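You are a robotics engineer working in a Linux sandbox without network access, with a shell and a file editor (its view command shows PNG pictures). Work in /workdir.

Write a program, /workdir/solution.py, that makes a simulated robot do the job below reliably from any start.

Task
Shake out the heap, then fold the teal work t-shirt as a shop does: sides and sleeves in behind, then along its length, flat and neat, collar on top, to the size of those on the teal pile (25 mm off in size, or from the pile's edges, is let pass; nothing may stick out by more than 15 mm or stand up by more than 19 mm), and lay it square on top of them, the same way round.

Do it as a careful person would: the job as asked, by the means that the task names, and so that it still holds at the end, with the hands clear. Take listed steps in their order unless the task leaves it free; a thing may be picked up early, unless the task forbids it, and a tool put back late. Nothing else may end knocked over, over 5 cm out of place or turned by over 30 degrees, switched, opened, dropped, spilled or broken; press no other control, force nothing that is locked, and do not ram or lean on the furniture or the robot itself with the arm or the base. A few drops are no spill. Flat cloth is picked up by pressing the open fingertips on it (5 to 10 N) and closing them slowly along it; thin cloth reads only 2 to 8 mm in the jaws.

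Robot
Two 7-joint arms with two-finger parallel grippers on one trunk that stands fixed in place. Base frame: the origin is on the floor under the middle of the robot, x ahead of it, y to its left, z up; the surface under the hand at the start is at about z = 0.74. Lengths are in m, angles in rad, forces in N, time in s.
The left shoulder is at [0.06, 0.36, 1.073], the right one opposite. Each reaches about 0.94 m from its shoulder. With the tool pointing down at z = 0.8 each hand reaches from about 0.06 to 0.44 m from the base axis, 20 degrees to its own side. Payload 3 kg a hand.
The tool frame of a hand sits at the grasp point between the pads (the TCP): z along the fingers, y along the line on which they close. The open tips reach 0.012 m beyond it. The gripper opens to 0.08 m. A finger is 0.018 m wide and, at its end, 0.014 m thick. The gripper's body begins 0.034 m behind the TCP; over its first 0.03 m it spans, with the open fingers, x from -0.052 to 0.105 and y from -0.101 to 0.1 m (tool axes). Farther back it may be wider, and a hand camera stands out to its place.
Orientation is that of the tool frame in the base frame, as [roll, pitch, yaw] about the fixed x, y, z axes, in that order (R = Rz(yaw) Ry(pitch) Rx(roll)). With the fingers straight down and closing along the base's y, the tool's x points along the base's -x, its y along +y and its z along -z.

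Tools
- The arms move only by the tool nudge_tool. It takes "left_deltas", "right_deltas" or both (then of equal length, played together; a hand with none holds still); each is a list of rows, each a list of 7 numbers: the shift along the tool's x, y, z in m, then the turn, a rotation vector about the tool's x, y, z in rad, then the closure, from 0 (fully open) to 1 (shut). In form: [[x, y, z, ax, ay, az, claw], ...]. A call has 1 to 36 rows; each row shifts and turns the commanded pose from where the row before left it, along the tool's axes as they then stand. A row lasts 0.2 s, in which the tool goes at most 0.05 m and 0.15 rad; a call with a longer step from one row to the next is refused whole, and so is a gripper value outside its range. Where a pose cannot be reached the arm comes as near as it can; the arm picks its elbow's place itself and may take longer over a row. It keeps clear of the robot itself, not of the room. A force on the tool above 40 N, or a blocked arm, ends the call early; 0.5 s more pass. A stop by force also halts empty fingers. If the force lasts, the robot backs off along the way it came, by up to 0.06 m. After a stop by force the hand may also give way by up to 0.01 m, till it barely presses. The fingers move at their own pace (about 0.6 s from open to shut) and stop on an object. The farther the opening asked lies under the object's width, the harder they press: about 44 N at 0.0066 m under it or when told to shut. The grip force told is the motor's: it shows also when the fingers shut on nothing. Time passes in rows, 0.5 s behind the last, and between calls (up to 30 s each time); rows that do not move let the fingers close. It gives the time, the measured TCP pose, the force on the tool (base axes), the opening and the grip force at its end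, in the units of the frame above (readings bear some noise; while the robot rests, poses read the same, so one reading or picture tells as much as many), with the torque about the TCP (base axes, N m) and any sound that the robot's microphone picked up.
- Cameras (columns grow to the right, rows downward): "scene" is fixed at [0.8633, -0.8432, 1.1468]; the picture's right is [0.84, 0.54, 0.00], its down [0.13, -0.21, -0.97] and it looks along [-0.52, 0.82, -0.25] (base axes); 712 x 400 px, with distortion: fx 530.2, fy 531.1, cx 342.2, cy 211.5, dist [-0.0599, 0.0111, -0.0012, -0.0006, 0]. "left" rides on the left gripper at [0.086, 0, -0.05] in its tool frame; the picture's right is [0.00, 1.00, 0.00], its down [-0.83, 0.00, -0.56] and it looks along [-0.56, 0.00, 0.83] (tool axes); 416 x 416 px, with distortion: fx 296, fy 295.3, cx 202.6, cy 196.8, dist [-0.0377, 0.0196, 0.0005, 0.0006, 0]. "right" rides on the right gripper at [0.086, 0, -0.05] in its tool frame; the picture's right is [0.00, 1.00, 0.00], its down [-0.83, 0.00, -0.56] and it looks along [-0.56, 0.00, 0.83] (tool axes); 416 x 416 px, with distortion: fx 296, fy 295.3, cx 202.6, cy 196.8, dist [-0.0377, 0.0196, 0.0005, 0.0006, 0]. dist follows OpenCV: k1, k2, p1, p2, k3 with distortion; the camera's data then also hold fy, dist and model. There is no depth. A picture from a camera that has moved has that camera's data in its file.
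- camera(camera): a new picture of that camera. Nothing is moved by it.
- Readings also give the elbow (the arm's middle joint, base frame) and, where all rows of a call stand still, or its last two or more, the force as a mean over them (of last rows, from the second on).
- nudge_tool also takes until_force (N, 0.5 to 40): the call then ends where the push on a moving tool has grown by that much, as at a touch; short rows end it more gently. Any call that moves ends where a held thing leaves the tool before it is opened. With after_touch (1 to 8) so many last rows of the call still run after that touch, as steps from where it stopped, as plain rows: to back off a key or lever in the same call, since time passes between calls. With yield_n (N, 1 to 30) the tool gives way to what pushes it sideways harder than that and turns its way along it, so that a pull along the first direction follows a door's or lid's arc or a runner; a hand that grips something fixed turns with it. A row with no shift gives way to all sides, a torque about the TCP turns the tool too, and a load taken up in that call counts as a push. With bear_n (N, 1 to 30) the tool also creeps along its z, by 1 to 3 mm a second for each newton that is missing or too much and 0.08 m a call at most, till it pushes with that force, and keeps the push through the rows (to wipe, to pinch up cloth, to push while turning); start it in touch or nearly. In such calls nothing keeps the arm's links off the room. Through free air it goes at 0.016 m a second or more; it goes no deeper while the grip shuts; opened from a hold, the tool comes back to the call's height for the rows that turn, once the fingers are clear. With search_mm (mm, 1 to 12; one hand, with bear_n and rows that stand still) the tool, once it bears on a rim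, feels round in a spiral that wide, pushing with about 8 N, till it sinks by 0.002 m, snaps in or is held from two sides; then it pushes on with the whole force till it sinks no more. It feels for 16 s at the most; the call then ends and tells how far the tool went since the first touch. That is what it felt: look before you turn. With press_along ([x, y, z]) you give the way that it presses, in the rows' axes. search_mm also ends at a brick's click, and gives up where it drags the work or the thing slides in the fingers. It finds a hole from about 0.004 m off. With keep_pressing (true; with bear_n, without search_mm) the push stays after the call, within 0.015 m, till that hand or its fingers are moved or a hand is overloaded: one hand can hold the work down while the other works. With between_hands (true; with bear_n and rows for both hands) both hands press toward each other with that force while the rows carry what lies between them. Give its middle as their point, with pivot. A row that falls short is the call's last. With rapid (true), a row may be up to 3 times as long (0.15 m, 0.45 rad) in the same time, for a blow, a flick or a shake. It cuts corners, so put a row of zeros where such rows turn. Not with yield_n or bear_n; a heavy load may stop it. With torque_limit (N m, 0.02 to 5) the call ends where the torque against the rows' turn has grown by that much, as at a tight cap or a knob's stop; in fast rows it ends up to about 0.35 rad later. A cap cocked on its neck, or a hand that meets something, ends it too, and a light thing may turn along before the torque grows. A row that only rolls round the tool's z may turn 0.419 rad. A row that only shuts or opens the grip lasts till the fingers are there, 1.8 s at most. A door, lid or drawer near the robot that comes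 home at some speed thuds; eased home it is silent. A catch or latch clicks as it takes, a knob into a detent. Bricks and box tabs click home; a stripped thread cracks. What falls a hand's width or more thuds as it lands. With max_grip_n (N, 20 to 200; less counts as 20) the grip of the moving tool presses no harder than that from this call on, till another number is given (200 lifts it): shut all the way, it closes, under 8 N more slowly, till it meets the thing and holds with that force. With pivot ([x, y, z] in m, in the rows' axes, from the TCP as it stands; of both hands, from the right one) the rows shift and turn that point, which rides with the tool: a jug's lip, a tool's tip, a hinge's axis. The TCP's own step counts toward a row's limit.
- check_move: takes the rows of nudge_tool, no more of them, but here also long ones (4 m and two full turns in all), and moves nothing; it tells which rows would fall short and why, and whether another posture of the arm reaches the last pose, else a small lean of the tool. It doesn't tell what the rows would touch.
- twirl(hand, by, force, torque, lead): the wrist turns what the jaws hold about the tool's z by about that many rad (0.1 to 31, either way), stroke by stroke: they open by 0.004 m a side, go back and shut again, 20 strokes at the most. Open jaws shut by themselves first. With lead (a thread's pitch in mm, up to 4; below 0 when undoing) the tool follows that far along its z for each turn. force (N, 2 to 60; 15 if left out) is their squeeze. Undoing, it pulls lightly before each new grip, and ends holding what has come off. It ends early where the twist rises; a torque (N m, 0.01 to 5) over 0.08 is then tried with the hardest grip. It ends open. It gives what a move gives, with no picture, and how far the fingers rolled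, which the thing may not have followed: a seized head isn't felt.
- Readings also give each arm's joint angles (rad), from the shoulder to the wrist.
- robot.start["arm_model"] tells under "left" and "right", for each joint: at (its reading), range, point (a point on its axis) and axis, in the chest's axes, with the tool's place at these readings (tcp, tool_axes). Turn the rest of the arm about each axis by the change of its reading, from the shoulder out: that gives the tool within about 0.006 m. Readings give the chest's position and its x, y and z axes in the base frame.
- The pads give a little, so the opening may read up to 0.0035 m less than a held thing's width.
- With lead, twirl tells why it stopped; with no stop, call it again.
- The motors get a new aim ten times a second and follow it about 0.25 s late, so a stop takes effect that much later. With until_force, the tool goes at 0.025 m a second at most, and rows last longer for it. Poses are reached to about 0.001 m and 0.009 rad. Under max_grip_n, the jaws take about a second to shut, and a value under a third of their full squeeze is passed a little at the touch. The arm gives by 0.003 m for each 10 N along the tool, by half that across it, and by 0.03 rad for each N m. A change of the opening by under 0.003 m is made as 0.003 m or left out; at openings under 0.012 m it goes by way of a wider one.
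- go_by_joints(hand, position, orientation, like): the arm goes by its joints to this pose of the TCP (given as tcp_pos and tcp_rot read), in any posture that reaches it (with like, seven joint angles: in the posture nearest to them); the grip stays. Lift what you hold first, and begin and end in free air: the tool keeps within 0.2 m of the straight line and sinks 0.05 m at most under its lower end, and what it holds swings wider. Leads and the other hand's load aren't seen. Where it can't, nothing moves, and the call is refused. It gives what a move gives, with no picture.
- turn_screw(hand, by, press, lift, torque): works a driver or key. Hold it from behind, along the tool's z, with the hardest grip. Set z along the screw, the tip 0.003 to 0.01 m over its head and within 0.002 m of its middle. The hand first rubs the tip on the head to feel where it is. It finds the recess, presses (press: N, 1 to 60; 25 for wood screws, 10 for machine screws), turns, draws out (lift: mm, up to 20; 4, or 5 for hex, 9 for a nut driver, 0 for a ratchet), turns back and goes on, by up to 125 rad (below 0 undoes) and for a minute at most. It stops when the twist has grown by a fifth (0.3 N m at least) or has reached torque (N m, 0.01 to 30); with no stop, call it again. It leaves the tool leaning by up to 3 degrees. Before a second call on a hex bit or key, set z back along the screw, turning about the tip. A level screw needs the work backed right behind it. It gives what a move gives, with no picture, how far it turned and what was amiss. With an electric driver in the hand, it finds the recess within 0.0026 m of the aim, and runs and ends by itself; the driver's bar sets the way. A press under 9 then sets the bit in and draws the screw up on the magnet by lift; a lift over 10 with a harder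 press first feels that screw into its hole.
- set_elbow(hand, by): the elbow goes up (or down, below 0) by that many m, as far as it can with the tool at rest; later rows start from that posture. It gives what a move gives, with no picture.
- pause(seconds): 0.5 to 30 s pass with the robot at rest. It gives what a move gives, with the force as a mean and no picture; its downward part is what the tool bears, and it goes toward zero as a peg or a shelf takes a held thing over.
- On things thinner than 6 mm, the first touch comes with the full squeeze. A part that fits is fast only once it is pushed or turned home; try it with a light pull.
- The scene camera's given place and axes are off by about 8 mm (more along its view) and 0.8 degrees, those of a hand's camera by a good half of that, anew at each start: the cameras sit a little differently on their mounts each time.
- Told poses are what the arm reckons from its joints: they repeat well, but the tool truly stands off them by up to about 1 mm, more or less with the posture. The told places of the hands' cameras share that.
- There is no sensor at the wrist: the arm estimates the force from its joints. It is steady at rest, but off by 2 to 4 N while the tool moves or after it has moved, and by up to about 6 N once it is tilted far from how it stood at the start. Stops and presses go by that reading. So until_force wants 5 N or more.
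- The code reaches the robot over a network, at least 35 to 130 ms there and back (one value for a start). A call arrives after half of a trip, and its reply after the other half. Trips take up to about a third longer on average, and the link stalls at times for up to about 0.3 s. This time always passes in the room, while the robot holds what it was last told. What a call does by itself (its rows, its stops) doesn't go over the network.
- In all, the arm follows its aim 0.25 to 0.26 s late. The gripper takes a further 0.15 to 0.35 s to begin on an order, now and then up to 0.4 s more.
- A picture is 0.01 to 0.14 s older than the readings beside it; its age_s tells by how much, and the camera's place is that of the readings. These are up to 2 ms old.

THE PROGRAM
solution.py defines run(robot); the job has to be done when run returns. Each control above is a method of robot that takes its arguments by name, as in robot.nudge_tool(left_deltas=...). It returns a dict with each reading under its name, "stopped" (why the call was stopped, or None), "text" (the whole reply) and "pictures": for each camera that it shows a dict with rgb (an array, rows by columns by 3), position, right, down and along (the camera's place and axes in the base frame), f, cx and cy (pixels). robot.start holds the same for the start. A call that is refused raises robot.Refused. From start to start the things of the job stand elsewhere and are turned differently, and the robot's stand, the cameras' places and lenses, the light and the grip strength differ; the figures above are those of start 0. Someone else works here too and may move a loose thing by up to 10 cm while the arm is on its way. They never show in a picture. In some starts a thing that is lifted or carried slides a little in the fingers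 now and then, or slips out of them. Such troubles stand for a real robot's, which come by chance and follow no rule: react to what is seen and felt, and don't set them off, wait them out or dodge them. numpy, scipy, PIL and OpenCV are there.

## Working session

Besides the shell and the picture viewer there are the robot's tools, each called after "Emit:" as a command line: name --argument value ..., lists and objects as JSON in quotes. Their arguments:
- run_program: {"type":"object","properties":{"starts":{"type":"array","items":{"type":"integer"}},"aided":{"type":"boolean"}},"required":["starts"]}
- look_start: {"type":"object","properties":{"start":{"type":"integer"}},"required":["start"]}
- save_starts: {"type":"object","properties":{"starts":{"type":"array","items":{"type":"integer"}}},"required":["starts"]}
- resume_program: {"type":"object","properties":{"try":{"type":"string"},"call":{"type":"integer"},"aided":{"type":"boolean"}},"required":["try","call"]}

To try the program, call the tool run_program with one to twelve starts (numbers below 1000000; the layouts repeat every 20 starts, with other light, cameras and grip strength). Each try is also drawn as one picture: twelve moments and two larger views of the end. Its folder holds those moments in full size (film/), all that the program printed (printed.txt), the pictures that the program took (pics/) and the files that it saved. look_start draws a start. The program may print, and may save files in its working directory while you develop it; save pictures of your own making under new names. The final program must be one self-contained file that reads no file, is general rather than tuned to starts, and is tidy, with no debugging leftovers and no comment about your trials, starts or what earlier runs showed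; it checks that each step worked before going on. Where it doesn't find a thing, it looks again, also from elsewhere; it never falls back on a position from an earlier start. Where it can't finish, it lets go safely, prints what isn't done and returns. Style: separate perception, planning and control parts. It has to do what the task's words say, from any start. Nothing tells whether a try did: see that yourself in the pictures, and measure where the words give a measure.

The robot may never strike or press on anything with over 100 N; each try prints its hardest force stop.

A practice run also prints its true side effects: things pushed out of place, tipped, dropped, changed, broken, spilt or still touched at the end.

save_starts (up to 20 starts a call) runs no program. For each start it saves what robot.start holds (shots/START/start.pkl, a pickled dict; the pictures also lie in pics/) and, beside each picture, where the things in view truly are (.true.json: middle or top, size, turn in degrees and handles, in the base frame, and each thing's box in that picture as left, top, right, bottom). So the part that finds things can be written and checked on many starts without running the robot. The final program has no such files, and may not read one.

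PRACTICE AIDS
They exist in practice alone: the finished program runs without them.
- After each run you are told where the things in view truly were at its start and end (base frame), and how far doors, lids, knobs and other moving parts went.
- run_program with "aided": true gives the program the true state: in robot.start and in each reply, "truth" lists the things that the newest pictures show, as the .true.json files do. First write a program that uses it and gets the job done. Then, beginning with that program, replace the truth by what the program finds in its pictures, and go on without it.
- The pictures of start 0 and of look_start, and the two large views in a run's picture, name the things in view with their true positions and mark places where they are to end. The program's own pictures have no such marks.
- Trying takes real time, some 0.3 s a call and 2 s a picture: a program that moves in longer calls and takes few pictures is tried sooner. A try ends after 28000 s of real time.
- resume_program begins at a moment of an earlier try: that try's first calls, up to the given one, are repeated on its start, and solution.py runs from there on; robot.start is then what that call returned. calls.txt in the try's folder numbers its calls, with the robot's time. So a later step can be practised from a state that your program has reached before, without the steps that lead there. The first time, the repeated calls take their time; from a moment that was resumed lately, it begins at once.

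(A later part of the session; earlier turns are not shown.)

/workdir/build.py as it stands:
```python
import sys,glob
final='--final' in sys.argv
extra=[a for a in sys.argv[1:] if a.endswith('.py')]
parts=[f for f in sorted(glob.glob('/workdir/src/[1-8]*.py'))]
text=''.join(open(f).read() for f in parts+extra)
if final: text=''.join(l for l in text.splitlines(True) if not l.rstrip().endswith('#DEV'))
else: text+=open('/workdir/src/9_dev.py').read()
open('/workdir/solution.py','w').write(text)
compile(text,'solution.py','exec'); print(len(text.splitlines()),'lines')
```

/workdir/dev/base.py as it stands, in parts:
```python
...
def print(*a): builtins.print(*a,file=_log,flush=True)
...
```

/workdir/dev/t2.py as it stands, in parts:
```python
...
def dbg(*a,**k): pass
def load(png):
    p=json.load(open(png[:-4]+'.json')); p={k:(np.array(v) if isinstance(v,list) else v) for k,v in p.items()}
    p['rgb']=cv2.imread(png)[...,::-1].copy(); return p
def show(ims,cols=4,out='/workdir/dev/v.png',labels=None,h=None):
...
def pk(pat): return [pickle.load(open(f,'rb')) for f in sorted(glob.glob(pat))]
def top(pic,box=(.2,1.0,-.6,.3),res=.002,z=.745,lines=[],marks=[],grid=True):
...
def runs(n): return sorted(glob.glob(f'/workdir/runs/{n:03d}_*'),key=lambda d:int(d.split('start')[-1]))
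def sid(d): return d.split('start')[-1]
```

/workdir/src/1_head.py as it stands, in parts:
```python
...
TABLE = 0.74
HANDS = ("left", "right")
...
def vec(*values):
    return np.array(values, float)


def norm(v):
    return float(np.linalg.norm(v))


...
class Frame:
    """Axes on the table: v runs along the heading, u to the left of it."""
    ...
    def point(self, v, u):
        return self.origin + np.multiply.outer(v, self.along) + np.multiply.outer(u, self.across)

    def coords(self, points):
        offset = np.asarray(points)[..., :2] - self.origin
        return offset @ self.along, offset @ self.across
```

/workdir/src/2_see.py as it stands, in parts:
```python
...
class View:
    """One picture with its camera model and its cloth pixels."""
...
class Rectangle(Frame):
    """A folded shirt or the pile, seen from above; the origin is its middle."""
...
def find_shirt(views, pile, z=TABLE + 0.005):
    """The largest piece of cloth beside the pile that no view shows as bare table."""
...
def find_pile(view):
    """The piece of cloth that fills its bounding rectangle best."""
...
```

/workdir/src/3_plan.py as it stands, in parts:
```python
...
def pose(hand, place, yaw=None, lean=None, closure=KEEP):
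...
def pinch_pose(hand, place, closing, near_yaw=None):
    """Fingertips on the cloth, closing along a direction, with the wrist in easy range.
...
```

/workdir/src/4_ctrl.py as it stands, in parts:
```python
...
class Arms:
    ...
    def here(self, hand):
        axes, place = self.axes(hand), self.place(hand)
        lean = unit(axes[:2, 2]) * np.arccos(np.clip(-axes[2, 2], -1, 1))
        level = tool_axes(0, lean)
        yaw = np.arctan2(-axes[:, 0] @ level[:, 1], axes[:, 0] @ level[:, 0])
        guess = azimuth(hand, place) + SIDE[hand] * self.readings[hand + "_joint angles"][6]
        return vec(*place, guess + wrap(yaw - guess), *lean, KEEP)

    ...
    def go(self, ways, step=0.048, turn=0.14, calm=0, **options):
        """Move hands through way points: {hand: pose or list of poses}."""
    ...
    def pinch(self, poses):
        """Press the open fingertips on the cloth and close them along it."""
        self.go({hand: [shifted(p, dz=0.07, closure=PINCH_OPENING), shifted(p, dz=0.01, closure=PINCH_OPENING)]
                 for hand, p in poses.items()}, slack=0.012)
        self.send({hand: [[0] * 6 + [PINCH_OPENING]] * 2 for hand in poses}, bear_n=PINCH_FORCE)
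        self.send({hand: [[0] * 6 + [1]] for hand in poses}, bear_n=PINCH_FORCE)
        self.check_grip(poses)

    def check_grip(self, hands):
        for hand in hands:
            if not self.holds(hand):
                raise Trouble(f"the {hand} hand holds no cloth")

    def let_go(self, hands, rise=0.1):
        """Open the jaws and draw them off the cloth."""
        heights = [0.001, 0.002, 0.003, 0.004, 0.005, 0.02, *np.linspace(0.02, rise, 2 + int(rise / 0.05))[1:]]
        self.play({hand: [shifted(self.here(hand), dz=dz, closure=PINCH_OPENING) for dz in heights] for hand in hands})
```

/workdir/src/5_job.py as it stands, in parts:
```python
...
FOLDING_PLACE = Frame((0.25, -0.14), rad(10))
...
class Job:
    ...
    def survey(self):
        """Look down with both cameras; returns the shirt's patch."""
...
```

Emit:
run_program --starts '[0,1,2,3,4,5,6,7,8,11,14,18]' --aided true

```text
start 0: the program ran to its end; ended at 159 s after 66 calls; force stops 0; side effects: none; picture: runs/012_start0/film.png
truly, at the start (base frame, m): teal work t-shirt middle [0.519, -0.235, 0.781], its own corners (two of the hem, then the upper outer ends) [[0.424, -0.248, 0.749], [0.527, -0.213, 0.741], [0.433, -0.342, 0.748], [0.444, -0.171, 0.741]], the middle of its top edge [0.625, -0.269, 0.744], 12% lying open; folded teal t-shirt middle [0.501, -0.737, 0.778], turned -94.0 degrees; folded teal t-shirt middle [0.506, -0.751, 0.758], turned -97.0 degrees; laundry board middle [0.501, -0.743, 0.744], turned -95.0 degrees
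truly, at the end (base frame, m): teal work t-shirt middle [0.518, -0.105, 0.743], its own corners (two of the hem, then the upper outer ends) [[0.834, 0.174, 0.744], [0.906, -0.252, 0.742], [0.343, -0.37, 0.742], [0.282, 0.187, 0.753]], the middle of its top edge [0.246, -0.174, 0.709], 90% lying open; folded teal t-shirt middle [0.501, -0.737, 0.778], turned -94.0 degrees

start 1: the program ran to its end; ended at 72 s after 36 calls; force stops 0; side effects: work tee is still touched; picture: runs/012_start1/film.png
truly, at the start (base frame, m): teal work t-shirt middle [0.531, -0.265, 0.781], its own corners (two of the hem, then the upper outer ends) [[0.626, -0.253, 0.749], [0.523, -0.287, 0.741], [0.617, -0.158, 0.748], [0.606, -0.33, 0.741]], the middle of its top edge [0.425, -0.231, 0.744], 12% lying open; folded teal t-shirt middle [0.529, -0.747, 0.778], turned -85.0 degrees; folded teal t-shirt middle [0.534, -0.75, 0.758], turned -88.0 degrees; laundry board middle [0.53, -0.752, 0.744], turned -86.0 degrees
truly, at the end (base frame, m): teal work t-shirt middle [0.472, -0.112, 0.751], its own corners (two of the hem, then the upper outer ends) [[0.309, 0.197, 0.833], [0.595, -0.029, 0.746], [0.32, -0.428, 0.765], [0.752, 0.016, 0.741]], the middle of its top edge [0.609, -0.326, 0.742], 57% lying open
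Not done: the right hand holds no cloth

start 2: the program ran to its end; ended at 158 s after 66 calls; force stops 0; side effects: none; picture: runs/012_start2/film.png
truly, at the start (base frame, m): teal work t-shirt middle [0.519, -0.235, 0.781], its own corners (two of the hem, then the upper outer ends) [[0.424, -0.248, 0.749], [0.527, -0.213, 0.741], [0.433, -0.342, 0.748], [0.444, -0.171, 0.741]], the middle of its top edge [0.625, -0.269, 0.744], 12% lying open
truly, at the end (base frame, m): teal work t-shirt middle [0.513, -0.111, 0.742], its own corners (two of the hem, then the upper outer ends) [[0.828, 0.185, 0.755], [0.911, -0.259, 0.745], [0.34, -0.356, 0.741], [0.269, 0.163, 0.765]], the middle of its top edge [0.245, -0.186, 0.709], 90% lying open; folded teal t-shirt middle [0.513, -0.743, 0.778], turned -95.0 degrees

start 3: the program ran to its end; ended at 153 s after 66 calls; force stops 0; side effects: none; picture: runs/012_start3/film.png
truly, at the start (base frame, m): teal work t-shirt middle [0.519, -0.235, 0.781], its own corners (two of the hem, then the upper outer ends) [[0.424, -0.248, 0.749], [0.527, -0.213, 0.741], [0.433, -0.342, 0.748], [0.444, -0.171, 0.741]], the middle of its top edge [0.625, -0.27, 0.744], 12% lying open; folded teal t-shirt middle [0.507, -0.689, 0.778], turned -103.0 degrees; folded teal t-shirt middle [0.509, -0.694, 0.758], turned -105.0 degrees; laundry board middle [0.506, -0.694, 0.744], turned -104.0 degrees
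truly, at the end (base frame, m): teal work t-shirt middle [0.512, -0.11, 0.743], its own corners (two of the hem, then the upper outer ends) [[0.816, 0.188, 0.742], [0.914, -0.266, 0.742], [0.413, -0.397, 0.741], [0.249, 0.109, 0.735]], the middle of its top edge [0.243, -0.183, 0.706], 88% lying open; folded teal t-shirt middle [0.507, -0.689, 0.778], turned -103.0 degrees

start 4: the program ran to its end; ended at 191 s after 74 calls; force stops 0; side effects: none; picture: runs/012_start4/film.png
truly, at the start (base frame, m): teal work t-shirt middle [0.531, -0.265, 0.781], its own corners (two of the hem, then the upper outer ends) [[0.626, -0.253, 0.749], [0.523, -0.287, 0.741], [0.617, -0.158, 0.748], [0.606, -0.33, 0.741]], the middle of its top edge [0.425, -0.231, 0.744], 12% lying open; folded teal t-shirt middle [0.513, -0.659, 0.778], turned -92.0 degrees; folded teal t-shirt middle [0.519, -0.67, 0.758], turned -95.0 degrees; laundry board middle [0.513, -0.665, 0.744], turned -93.0 degrees
truly, at the end (base frame, m): teal work t-shirt middle [0.776, -0.054, 0.745], its own corners (two of the hem, then the upper outer ends) [[0.751, 0.231, 0.605], [0.531, -0.016, 0.753], [0.886, -0.41, 0.747], [0.577, 0.099, 0.746]], the middle of its top edge [0.715, -0.248, 0.742], 42% lying open
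Not done: the left hand did not get to its place

start 5: the program ran to its end; ended at 129 s after 58 calls; force stops 0; side effects: none; picture: runs/012_start5/film.png
truly, at the start (base frame, m): teal work t-shirt middle [0.531, -0.265, 0.781], its own corners (two of the hem, then the upper outer ends) [[0.626, -0.252, 0.749], [0.523, -0.287, 0.741], [0.617, -0.158, 0.748], [0.606, -0.329, 0.741]], the middle of its top edge [0.425, -0.231, 0.744], 12% lying open; folded teal t-shirt middle [0.504, -0.653, 0.778], turned -76.0 degrees; folded teal t-shirt middle [0.508, -0.656, 0.758], turned -79.0 degrees; laundry board middle [0.505, -0.659, 0.744], turned -78.0 degrees
truly, at the end (base frame, m): teal work t-shirt middle [0.515, -0.105, 0.743], its own corners (two of the hem, then the upper outer ends) [[0.826, 0.182, 0.742], [0.91, -0.254, 0.742], [0.445, -0.391, 0.741], [0.281, 0.119, 0.741]], the middle of its top edge [0.246, -0.168, 0.705], 90% lying open; folded teal t-shirt middle [0.504, -0.653, 0.778], turned -76.0 degrees; folded teal t-shirt middle [0.508, -0.656, 0.758], turned -79.0 degrees

start 6: the program ran to its end; ended at 138 s after 57 calls; force stops 0; side effects: none; picture: runs/012_start6/film.png
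truly, at the start (base frame, m): teal work t-shirt middle [0.531, -0.265, 0.781], its own corners (two of the hem, then the upper outer ends) [[0.626, -0.253, 0.749], [0.523, -0.287, 0.741], [0.617, -0.158, 0.748], [0.606, -0.33, 0.741]], the middle of its top edge [0.425, -0.231, 0.744], 12% lying open; folded teal t-shirt middle [0.507, -0.707, 0.778], turned -80.0 degrees; folded teal t-shirt middle [0.512, -0.706, 0.758], turned -82.0 degrees; laundry board middle [0.508, -0.713, 0.744], turned -81.0 degrees
truly, at the end (base frame, m): teal work t-shirt middle [0.523, -0.119, 0.744], its own corners (two of the hem, then the upper outer ends) [[0.822, 0.188, 0.742], [0.909, -0.243, 0.741], [0.363, -0.37, 0.753], [0.26, 0.121, 0.746]], the middle of its top edge [0.248, -0.201, 0.719], 85% lying open; folded teal t-shirt middle [0.507, -0.707, 0.778], turned -80.0 degrees

start 7: the program ran to its end; ended at 136 s after 58 calls; force stops 0; side effects: none; picture: runs/012_start7/film.png
truly, at the start (base frame, m): teal work t-shirt middle [0.531, -0.265, 0.781], its own corners (two of the hem, then the upper outer ends) [[0.626, -0.252, 0.749], [0.523, -0.287, 0.741], [0.617, -0.158, 0.748], [0.606, -0.329, 0.741]], the middle of its top edge [0.425, -0.231, 0.744], 12% lying open; folded teal t-shirt middle [0.475, -0.669, 0.778], turned -88.0 degrees; folded teal t-shirt middle [0.481, -0.676, 0.758], turned -91.0 degrees; laundry board middle [0.475, -0.675, 0.744], turned -90.0 degrees
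truly, at the end (base frame, m): teal work t-shirt middle [0.52, -0.115, 0.744], its own corners (two of the hem, then the upper outer ends) [[0.816, 0.197, 0.731], [0.914, -0.247, 0.743], [0.417, -0.386, 0.741], [0.259, 0.119, 0.74]], the middle of its top edge [0.251, -0.193, 0.711], 89% lying open; folded teal t-shirt middle [0.475, -0.669, 0.778], turned -88.0 degrees; folded teal t-shirt middle [0.481, -0.676, 0.758], turned -91.0 degrees

start 8: the program ran to its end; ended at 150 s after 67 calls; force stops 0; side effects: none; picture: runs/012_start8/film.png
truly, at the start (base frame, m): teal work t-shirt middle [0.531, -0.265, 0.781], its own corners (two of the hem, then the upper outer ends) [[0.626, -0.252, 0.749], [0.523, -0.287, 0.741], [0.617, -0.158, 0.748], [0.606, -0.329, 0.741]], the middle of its top edge [0.425, -0.231, 0.744], 12% lying open; folded teal t-shirt middle [0.491, -0.651, 0.778], turned -91.0 degrees; laundry board middle [0.491, -0.656, 0.744], turned -92.0 degrees
truly, at the end (base frame, m): teal work t-shirt middle [0.542, -0.038, 0.745], its own corners (two of the hem, then the upper outer ends) [[0.225, -0.119, 0.642], [0.35, -0.195, 0.746], [0.903, -0.126, 0.751], [0.389, 0.12, 0.761]], the middle of its top edge [0.742, 0.155, 0.753], 65% lying open; folded teal t-shirt middle [0.491, -0.651, 0.778], turned -91.0 degrees; folded teal t-shirt middle [0.497, -0.66, 0.758], turned -93.0 degrees

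start 11: the program ran to its end; ended at 129 s after 57 calls; force stops 0; side effects: none; picture: runs/012_start11/film.png
truly, at the start (base frame, m): teal work t-shirt middle [0.519, -0.235, 0.781], its own corners (two of the hem, then the upper outer ends) [[0.424, -0.248, 0.749], [0.527, -0.213, 0.741], [0.433, -0.342, 0.748], [0.444, -0.171, 0.741]], the middle of its top edge [0.625, -0.269, 0.744], 12% lying open; folded teal t-shirt middle [0.489, -0.74, 0.778], turned -83.0 degrees; folded teal t-shirt middle [0.494, -0.74, 0.758], turned -86.0 degrees; laundry board middle [0.49, -0.745, 0.744], turned -84.0 degrees
truly, at the end (base frame, m): teal work t-shirt middle [0.519, -0.104, 0.743], its own corners (two of the hem, then the upper outer ends) [[0.829, 0.192, 0.74], [0.92, -0.254, 0.742], [0.349, -0.371, 0.741], [0.29, 0.184, 0.758]], the middle of its top edge [0.245, -0.176, 0.711], 91% lying open; folded teal t-shirt middle [0.489, -0.74, 0.778], turned -83.0 degrees

start 14: the program ran to its end; ended at 166 s after 66 calls; force stops 0; side effects: none; picture: runs/012_start14/film.png
truly, at the start (base frame, m): teal work t-shirt middle [0.519, -0.235, 0.781], its own corners (two of the hem, then the upper outer ends) [[0.424, -0.248, 0.749], [0.527, -0.213, 0.741], [0.433, -0.342, 0.748], [0.444, -0.171, 0.741]], the middle of its top edge [0.625, -0.27, 0.744], 12% lying open; folded teal t-shirt middle [0.513, -0.711, 0.778], turned -107.0 degrees; folded teal t-shirt middle [0.513, -0.712, 0.758], turned -109.0 degrees; laundry board middle [0.511, -0.717, 0.744], turned -108.0 degrees
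truly, at the end (base frame, m): teal work t-shirt middle [0.516, -0.115, 0.743], its own corners (two of the hem, then the upper outer ends) [[0.823, 0.185, 0.742], [0.916, -0.263, 0.742], [0.439, -0.421, 0.744], [0.25, 0.109, 0.734]], the middle of its top edge [0.245, -0.18, 0.705], 91% lying open; folded teal t-shirt middle [0.513, -0.711, 0.778], turned -107.0 degrees

start 18: the program ran to its end; ended at 135 s after 58 calls; force stops 0; side effects: none; picture: runs/012_start18/film.png
truly, at the start (base frame, m): teal work t-shirt middle [0.531, -0.265, 0.781], its own corners (two of the hem, then the upper outer ends) [[0.626, -0.252, 0.749], [0.523, -0.287, 0.741], [0.617, -0.158, 0.748], [0.606, -0.329, 0.741]], the middle of its top edge [0.425, -0.231, 0.744], 12% lying open; folded teal t-shirt middle [0.469, -0.703, 0.778], turned -87.0 degrees; folded teal t-shirt middle [0.474, -0.708, 0.758], turned -90.0 degrees; laundry board middle [0.47, -0.708, 0.744], turned -89.0 degrees
truly, at the end (base frame, m): teal work t-shirt middle [0.583, -0.095, 0.743], its own corners (two of the hem, then the upper outer ends) [[0.491, 0.213, 0.73], [0.811, 0.192, 0.686], [0.908, -0.291, 0.749], [0.24, -0.215, 0.71]], the middle of its top edge [0.555, -0.39, 0.742], 88% lying open; folded teal t-shirt middle [0.469, -0.703, 0.778], turned -87.0 degrees
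```

```bash
cd /workdir; cat > dev/sv.py <<'E'
# sv.py RUN TAG INDEX [cols] [starts..]: k-th look of that tag of each start, with marks
exec(open('/workdir/dev/t2.py').read())
def view_of(d,f):
    p=pickle.load(open(f,'rb')); m=pk(d+'/d*_mounts.pkl')
    return View(p,m[0]['mounts'][p['hand']] if m else np.zeros(6))
if __name__=='__main__':
    n=int(sys.argv[1]); tag=sys.argv[2]; k=int(sys.argv[3]); cols=int(sys.argv[4]) if len(sys.argv)>4 else 4
    ims=[];lab=[]
    for d in runs(n):
        if sys.argv[5:] and sid(d) not in sys.argv[5:]: continue
        fs=sorted(glob.glob(d+f'/p*_{tag}*.pkl'))
        if k>=len(fs) or not fs: continue
        f=fs[k]; c=int(os.path.basename(f)[1:4])
        lines=[];marks=[]
        for g in pk(d+f'/d{c:03d}_*')+pk(d+f'/d{c+1:03d}_*'):
            lines+=[g[x] for x in ('fit',) if x in g]; marks+=list(g.get('marks',[]))
        ims.append(top(view_of(d,f),(.18,1.0,-.58,.3),res=.0027,lines=lines,marks=marks)); lab.append(sid(d))
    show(ims,cols,labels=lab)
E
python3 dev/sv.py 12 survey_left 1; cp dev/v.png dev/v1.png; python3 dev/sv.py 12 survey_left 2;  for s in 0 1 2 3 4 5 6 7 8 11 14 18; do echo -n "$s: "; grep -E "\* (length|share|apart|variant|SHORT)" runs/012_start$s/log.txt | cut -c4-40 | tr '\n' ' '; grep -o "real=[0-9]*" runs/012_start$s/log.txt | tail -1; done
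```

```text
0:  length right 0.686  length left 0.726  share {left: 0.000, right: 0.466}  SHORT left 0.067 [ 0.618  0.231  1.3  SHORT right 0.069 [ 0.62  -0.469  1.  apart 0.553  SHORT left 0.006 [ 0.35   0.132  0.8  SHORT left 0.033 [ 0.403  0.138  1.4  SHORT right 0.033 [ 0.492 -0.349  1.  apart 0.416  variant -0.040 0.200 real=1727
1:  length right 0.694  share {left: 0.174, right: 0.124} real=846
2:  SHORT right 0.009 [ 0.52  -0.14   1.  length right 0.670  SHORT left 0.006 [ 0.52  -0.14   1.6  length left 0.726  share {left: 0.060, right: 0.311}  SHORT left 0.006 [ 0.62   0.165  1.3  SHORT left 0.022 [ 0.617  0.232  1.3  SHORT right 0.023 [ 0.621 -0.475  1.  apart 0.649  SHORT left 0.007 [ 0.412  0.091  1.4  SHORT left 0.032 [ 0.405  0.146  1.4  SHORT right 0.034 [ 0.493 -0.357  1.  apart 0.433  variant -0.040 0.200 real=1705
3:  SHORT right 0.008 [ 0.52  -0.14   1.  length right 0.686  length left 0.690  SHORT right 0.007 [ 0.78  -0.435  1.  share {left: 0.152, right: 0.153}  apart 0.694  SHORT left 0.037 [ 0.406  0.143  1.4  SHORT right 0.038 [ 0.494 -0.358  1.  apart 0.422  variant 0.000 0.040 real=1647
4:  SHORT right 0.007 [ 0.52  -0.14   1.  length right 0.670  SHORT left 0.006 [ 0.52  -0.14   1.6  length left 0.642  length right 0.754  SHORT left 0.006 [ 0.78   0.227  1.2  share {left: 0.019, right: 0.000}  SHORT left 0.057 [ 0.621  0.235  1.3  SHORT right 0.057 [ 0.618 -0.474  1.  apart 0.584  SHORT left 0.029 [ 0.383  0.262  1.4  SHORT right 0.029 [ 0.515 -0.467  1.  apart 0.671  variant -0.040 0.100  SHORT left 0.245 [ 0.305 -0.173  0.9 real=2112
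5:  length right 0.690  share {left: 0.115, right: 0.287}  SHORT left 0.031 [ 0.621  0.233  1.3  SHORT right 0.031 [ 0.621 -0.474  1.  apart 0.633  SHORT left 0.041 [ 0.403  0.146  1.4  SHORT right 0.042 [ 0.494 -0.359  1.  apart 0.419  variant 0.000 0.040 real=1432
6:  length right 0.702  share {left: 0.089, right: 0.258}  SHORT left 0.010 [ 0.618  0.235  1.3  SHORT right 0.009 [ 0.621 -0.475  1.  apart 0.679  SHORT left 0.037 [ 0.406  0.145  1.4  SHORT right 0.037 [ 0.493 -0.36   1.  apart 0.426  variant -0.040 0.100 real=1527
7:  length right 0.706  SHORT left 0.007 [ 0.78   0.203  1.2  share {left: 0.050, right: 0.267}  SHORT left 0.018 [ 0.622  0.235  1.3  SHORT right 0.018 [ 0.619 -0.473  1.  apart 0.661  SHORT left 0.006 [ 0.413  0.088  1.4  SHORT left 0.033 [ 0.4    0.144  1.4  SHORT right 0.035 [ 0.494 -0.356  1.  apart 0.428  variant 0.000 0.040 real=1480
8:  length right 0.682  length left 0.694  share {left: 0.080, right: 0.044}  apart 0.696  SHORT left 0.041 [ 0.413  0.088  1.4  SHORT right 0.042 [ 0.484 -0.302  1.  apart 0.302  variant 0.000 0.040 real=1792
11:  length right 0.762  share {left: 0.032, right: 0.221}  SHORT left 0.008 [ 0.619  0.232  1.3  SHORT right 0.009 [ 0.621 -0.474  1.  apart 0.677  SHORT left 0.046 [ 0.401  0.153  1.4  SHORT right 0.047 [ 0.495 -0.363  1.  apart 0.419  variant -0.040 0.100 real=1412
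14:  length right 0.682  length left 0.706  share {left: 0.171, right: 0.228}  SHORT left 0.006 [ 0.62   0.165  1.3  SHORT left 0.006 [ 0.615  0.233  1.3  SHORT right 0.007 [ 0.62  -0.478  1.  apart 0.686  SHORT left 0.042 [ 0.403  0.148  1.4  SHORT right 0.043 [ 0.494 -0.356  1.  apart 0.415  variant 0.000 0.040 real=1767
18:  length right 0.698  share {left: 0.352, right: 0.202}  SHORT left 0.054 [ 0.62   0.236  1.3  SHORT right 0.054 [ 0.623 -0.474  1.  apart 0.590  SHORT left 0.025 [ 0.396  0.174  1.4  SHORT right 0.025 [ 0.5   -0.385  1.  apart 0.506  variant 0.000 0.040 real=1499
```

View /workdir/dev/v1.png

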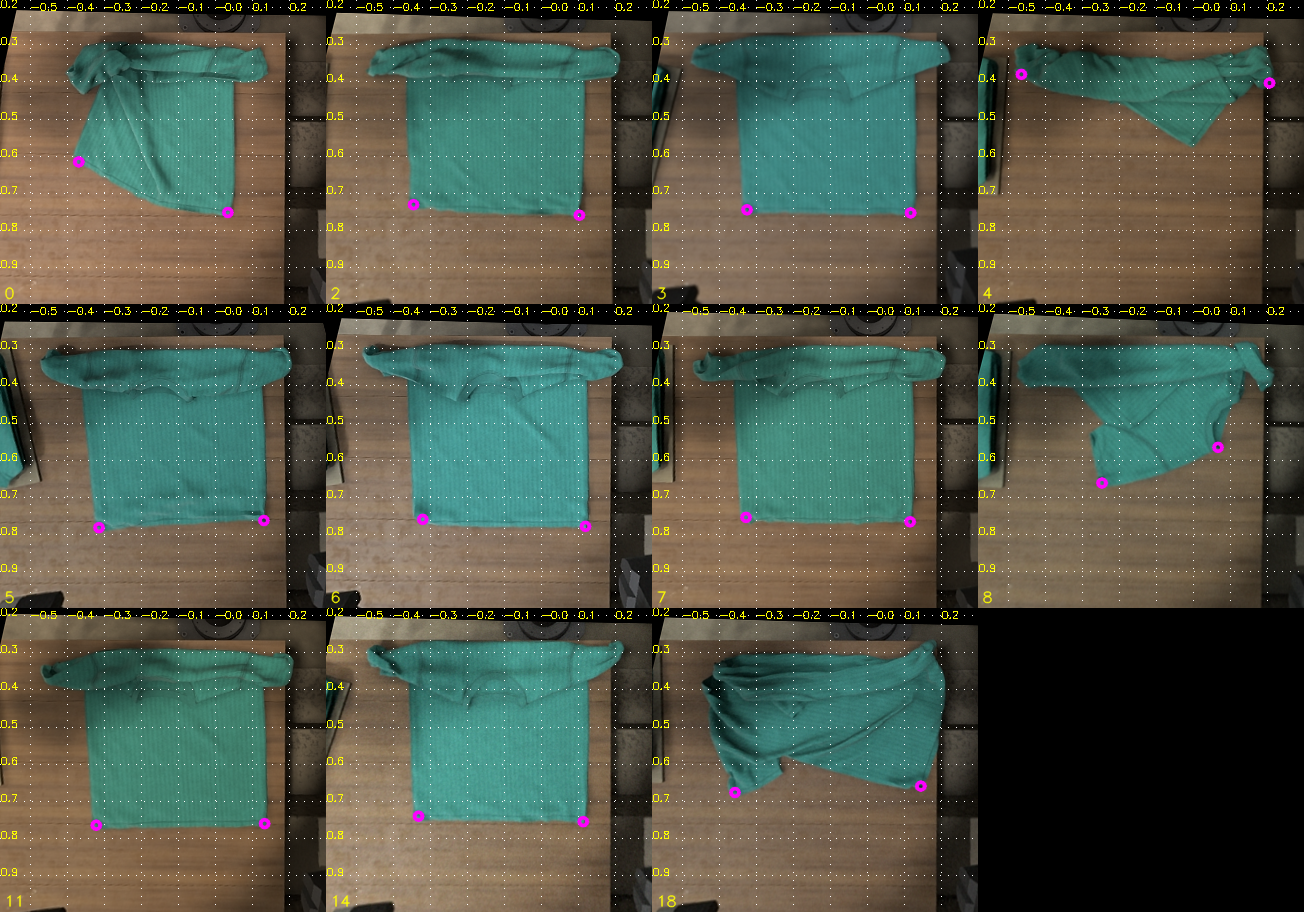

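View /workdir/dev/v.png

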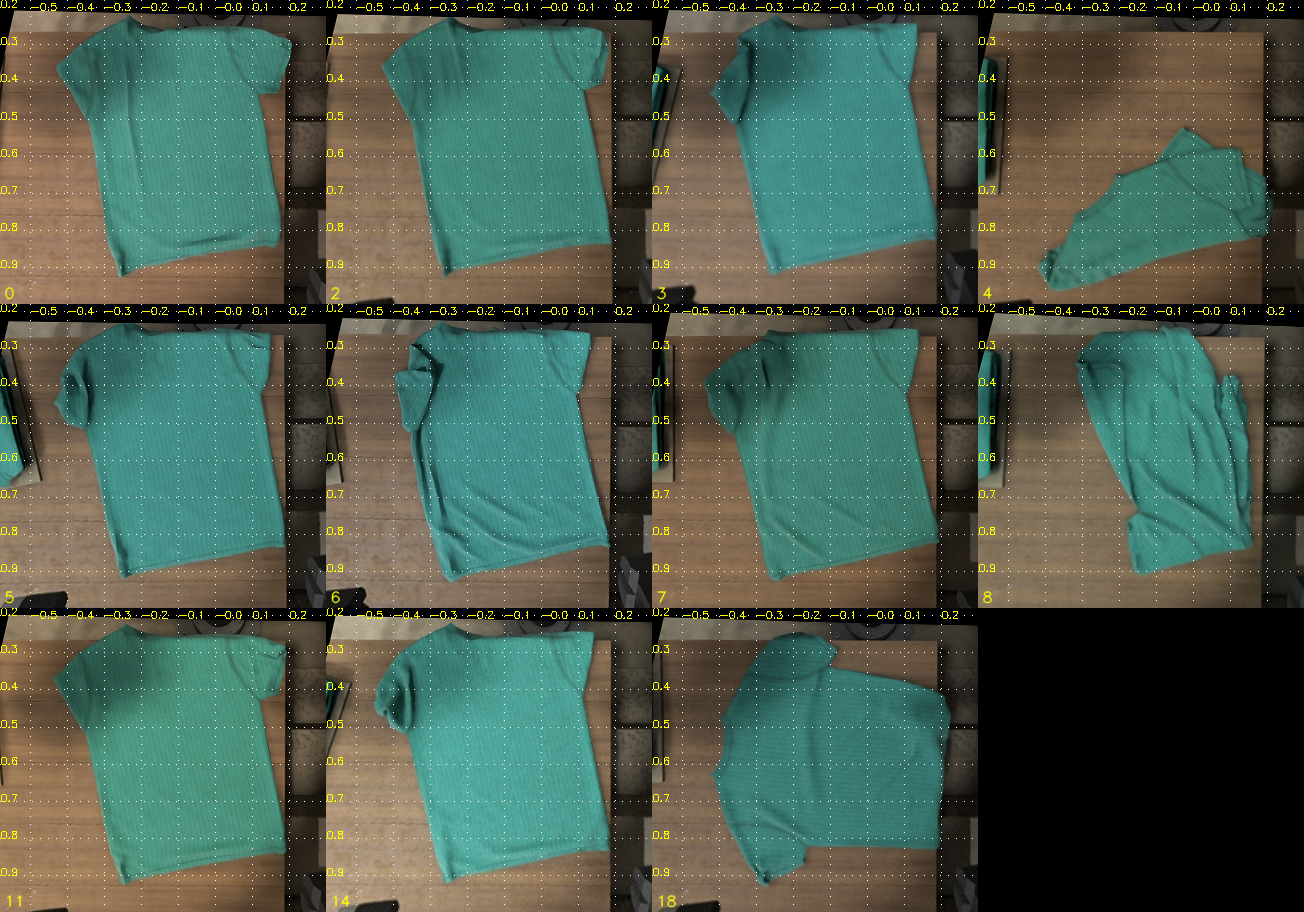

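```bash
cd /workdir; tail -3 runs/012_start11/calls.txt; python3 - <<'E'
exec(open('/workdir/dev/t2.py').read())
m=pk('/workdir/runs/012_start11/d*_mounts.pkl')[0]['mounts']
open('dev/m11.py','w').write('MOUNTS={%s}\n'%','.join(f'"{h}":vec{tuple(float(round(x,5)) for x in m[h])}' for h in HANDS))
E
cat dev/m11.py
cat >> src/2_see.py <<'E'
def fit_body(patch, guess):
    """The frame of a shirt that lies flat: origin in the middle of the hem, v away from the collar."""
    frame = guess
    for _ in range(3):
        v, u = frame.coords(patch.points)
        hem = np.percentile(v, 99)
        levels = hem - np.arange(0.05, 0.36, 0.02)
        spans = np.array([(u[band].min(), u[band].max()) for band in (abs(v - level) < 0.01 for level in levels) if band.any()])
        if len(spans) < len(levels):
            return None
        slope, offset = np.polyfit(levels, spans.mean(1), 1)
        frame = Frame(frame.point(hem, offset + slope * hem), frame.turn + np.arctan(slope))
    v, u = frame.coords(patch.points)
    hem = np.median([v[abs(u - level) < 0.01].max() for level in np.linspace(-0.1, 0.1, 11)])
    return Rectangle(frame.point(hem, 0), frame.turn, hem - v.min(), float(np.median(np.ptp(spans, axis=1))))


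def edge_at(patch, frame, level, side):
    """How far to one side the cloth reaches at a level along the frame."""
    v, u = frame.coords(patch.points)
    return float((side * u[abs(v - level) < 0.012]).max())


E
cat > dev/x1.py <<'E'
def fold_over(self, moves):
    """moves: hand -> (grip, landing)"""
    arms = self.arms
    arms.pinch({hand: pinch_pose(hand, grip, landing - grip) for hand, (grip, landing) in moves.items()})
    ways = {}
    for hand, (grip, landing) in moves.items():
        start = arms.here(hand); reach = norm(landing - grip) / 2
        ways[hand] = []
        for t in np.linspace(0, np.pi, 9)[1:]:
            xy = grip + (landing - grip) * (1 - np.cos(t)) / 2
            z = TABLE + 0.017 + 0.018 * t / np.pi + 0.6 * reach * np.sin(t)
            ways[hand].append(pose(hand, vec(*xy, z), start[3]))
    arms.go(ways, step=0.04)
    arms.check_grip(moves)
    arms.let_go(list(moves))
Job.fold_over = fold_over

def run(robot):
    job = Job(robot); job.arms.mounts = MOUNTS
    try:
        shirt = job.survey()
        body = fit_body(shirt, FOLDING_PLACE)
        dbg('body', body.origin, np.degrees(body.turn), body.length, body.width)
        half = 0.14
        def move(v, u, side):
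            return body.point(v, side * u), body.point(v, side * (2 * half - u + 0.028))
        def sleeve(side):
            v, u = body.coords(shirt.points)
            ok = (shirt.points[:, 0] > 0.29) & (shirt.points[:, 1] < 0.17)
            score = np.where(ok, side * u - 0.5 * abs(v + 0.48), -1); k = np.argmax(score)
            return move(v[k], edge_at(shirt, body, v[k], side) - 0.015, side)
        def hem(side):
            return move(-0.1, edge_at(shirt, body, -0.1, side) - 0.012, side)
        plan = [{'left': sleeve(1), 'right': hem(-1)}, {'left': hem(1), 'right': sleeve(-1)}]
        for moves in plan:
            dbg('moves', moves, marks=[p for m in moves.values() for p in m])
            job.fold_over(moves)
            s = job.survey()
            dbg('edges', [[round(edge_at(s, body, v, side), 3) for v in np.arange(-0.55, 0, 0.05)] for side in (1, -1)])
    except Trouble as trouble:
        print("Not done:", trouble)
E
python3 build.py dev/m11.py dev/x1.py; cat > /tmp/a.py <<'E'
exec(open('/workdir/dev/sv.py').read().split('if __name__')[0])
d='/workdir/runs/012_start11'
vs=[view_of(d,f) for f in sorted(glob.glob(d+'/p*survey*'))[-2:]]
pile=find_pile(vs[1]); shirt=find_shirt(vs,pile); body=fit_body(shirt,FOLDING_PLACE); print(body.origin,np.degrees(body.turn),body.length,body.width)
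v,u=body.coords(shirt.points)
for side in (1,-1):
    ok = (shirt.points[:, 0] > 0.29) & (shirt.points[:, 1] < 0.17)
    score = np.where(ok, side * u - 0.5 * abs(v + 0.48), -1); k = np.argmax(score); print(v[k],edge_at(shirt,body,v[k],side),body.point(v[k],side*(edge_at(shirt,body,v[k],side)-.015)),body.point(-.1,side*.21))
E
python3 /tmp/a.py
```

```text
55 125.1 s camera
56 129.2 s nudge_tool
57 129.2 s camera
MOUNTS={"left":vec(-0.00174, -0.00365, -0.00756, 0.00539, -0.00246, -0.00349),"right":vec(0.00212, -0.00362, 0.00492, -0.00036, 0.00428, 0.00213)}
824 lines
[ 0.872 -0.031] 12.011038997167221 0.6772240293792919 0.47130138320829185
-0.4799825123904176 0.3287519528536586 [0.337 0.176] [0.73  0.153]
-0.4822257193290014 0.26393862909799143 [ 0.452 -0.375] [ 0.817 -0.257]
```

```bash
cd /workdir; cat >> /tmp/a.py <<'E'
show([top(v,(.18,.98,-.52,.28),.0012,lines=[shirt.outline[::3]] if k else []) for k,v in enumerate(vs)],2)
E
python3 /tmp/a.py >/dev/null
```

```text
(no output)
```

View /workdir/dev/v.png

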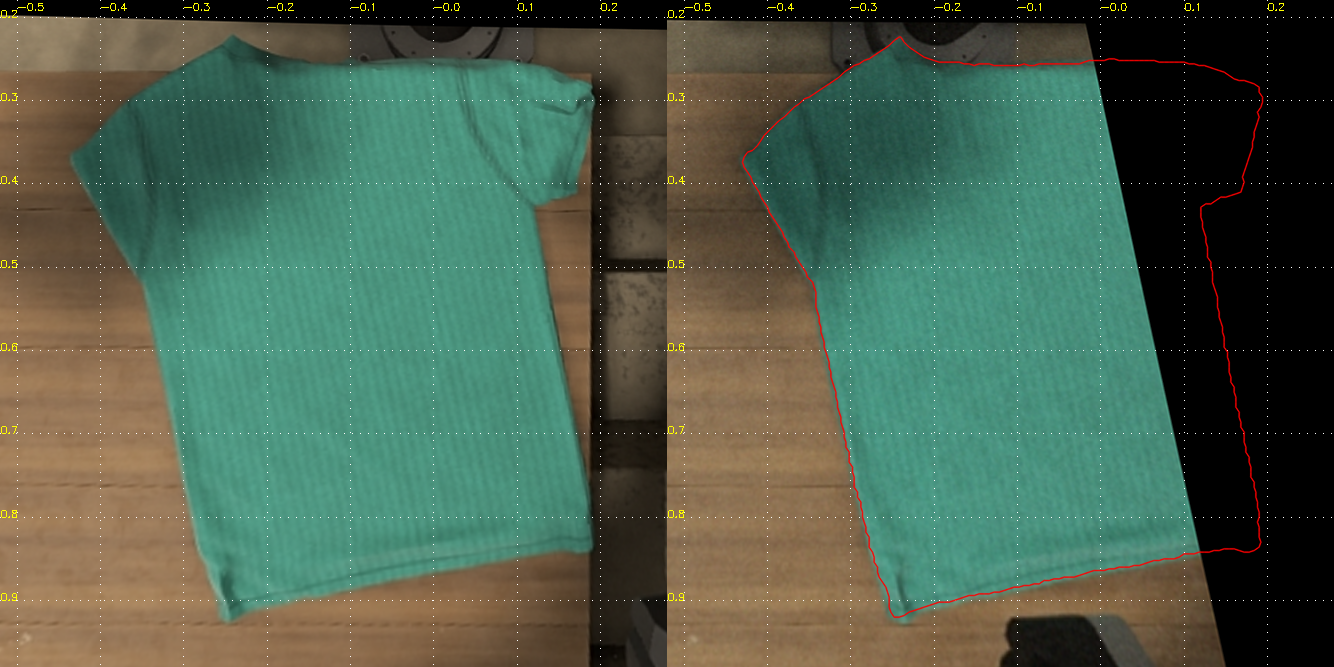

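```bash
cd /workdir; sed -i 's/side \* u - 0.5 \* abs(v + 0.48)/side * u - 8 * (v + 0.49) ** 2/' dev/x1.py; python3 build.py dev/m11.py dev/x1.py
```

```text
824 lines
```

Emit:
resume_program --try "012_start11" --call 55 --aided true

```text
start 11: the program ran to its end; ended at 158 s after 14 calls; force stops 0; side effects: work tee is still touched; picture: runs/013_start11/film.png
truly, at the start (base frame, m): teal work t-shirt middle [0.519, -0.235, 0.781], its own corners (two of the hem, then the upper outer ends) [[0.424, -0.248, 0.749], [0.527, -0.213, 0.741], [0.433, -0.342, 0.748], [0.444, -0.171, 0.741]], the middle of its top edge [0.625, -0.269, 0.744], 12% lying open; folded teal t-shirt middle [0.489, -0.74, 0.778], turned -83.0 degrees; folded teal t-shirt middle [0.494, -0.74, 0.758], turned -86.0 degrees; laundry board middle [0.49, -0.745, 0.744], turned -84.0 degrees
truly, at the end (base frame, m): teal work t-shirt middle [0.528, -0.132, 0.746], its own corners (two of the hem, then the upper outer ends) [[0.854, 0.093, 0.749], [0.858, -0.186, 0.753], [0.368, -0.364, 0.741], [0.371, -0.161, 0.771]], the middle of its top edge [0.24, -0.176, 0.72], 64% lying open; folded teal t-shirt middle [0.489, -0.74, 0.778], turned -83.0 degrees; laundry board middle [0.49, -0.745, 0.744], turned -84.0 degrees; folded teal t-shirt middle [0.494, -0.74, 0.758], turned -86.0 degrees
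Not done: the left hand holds no cloth
```

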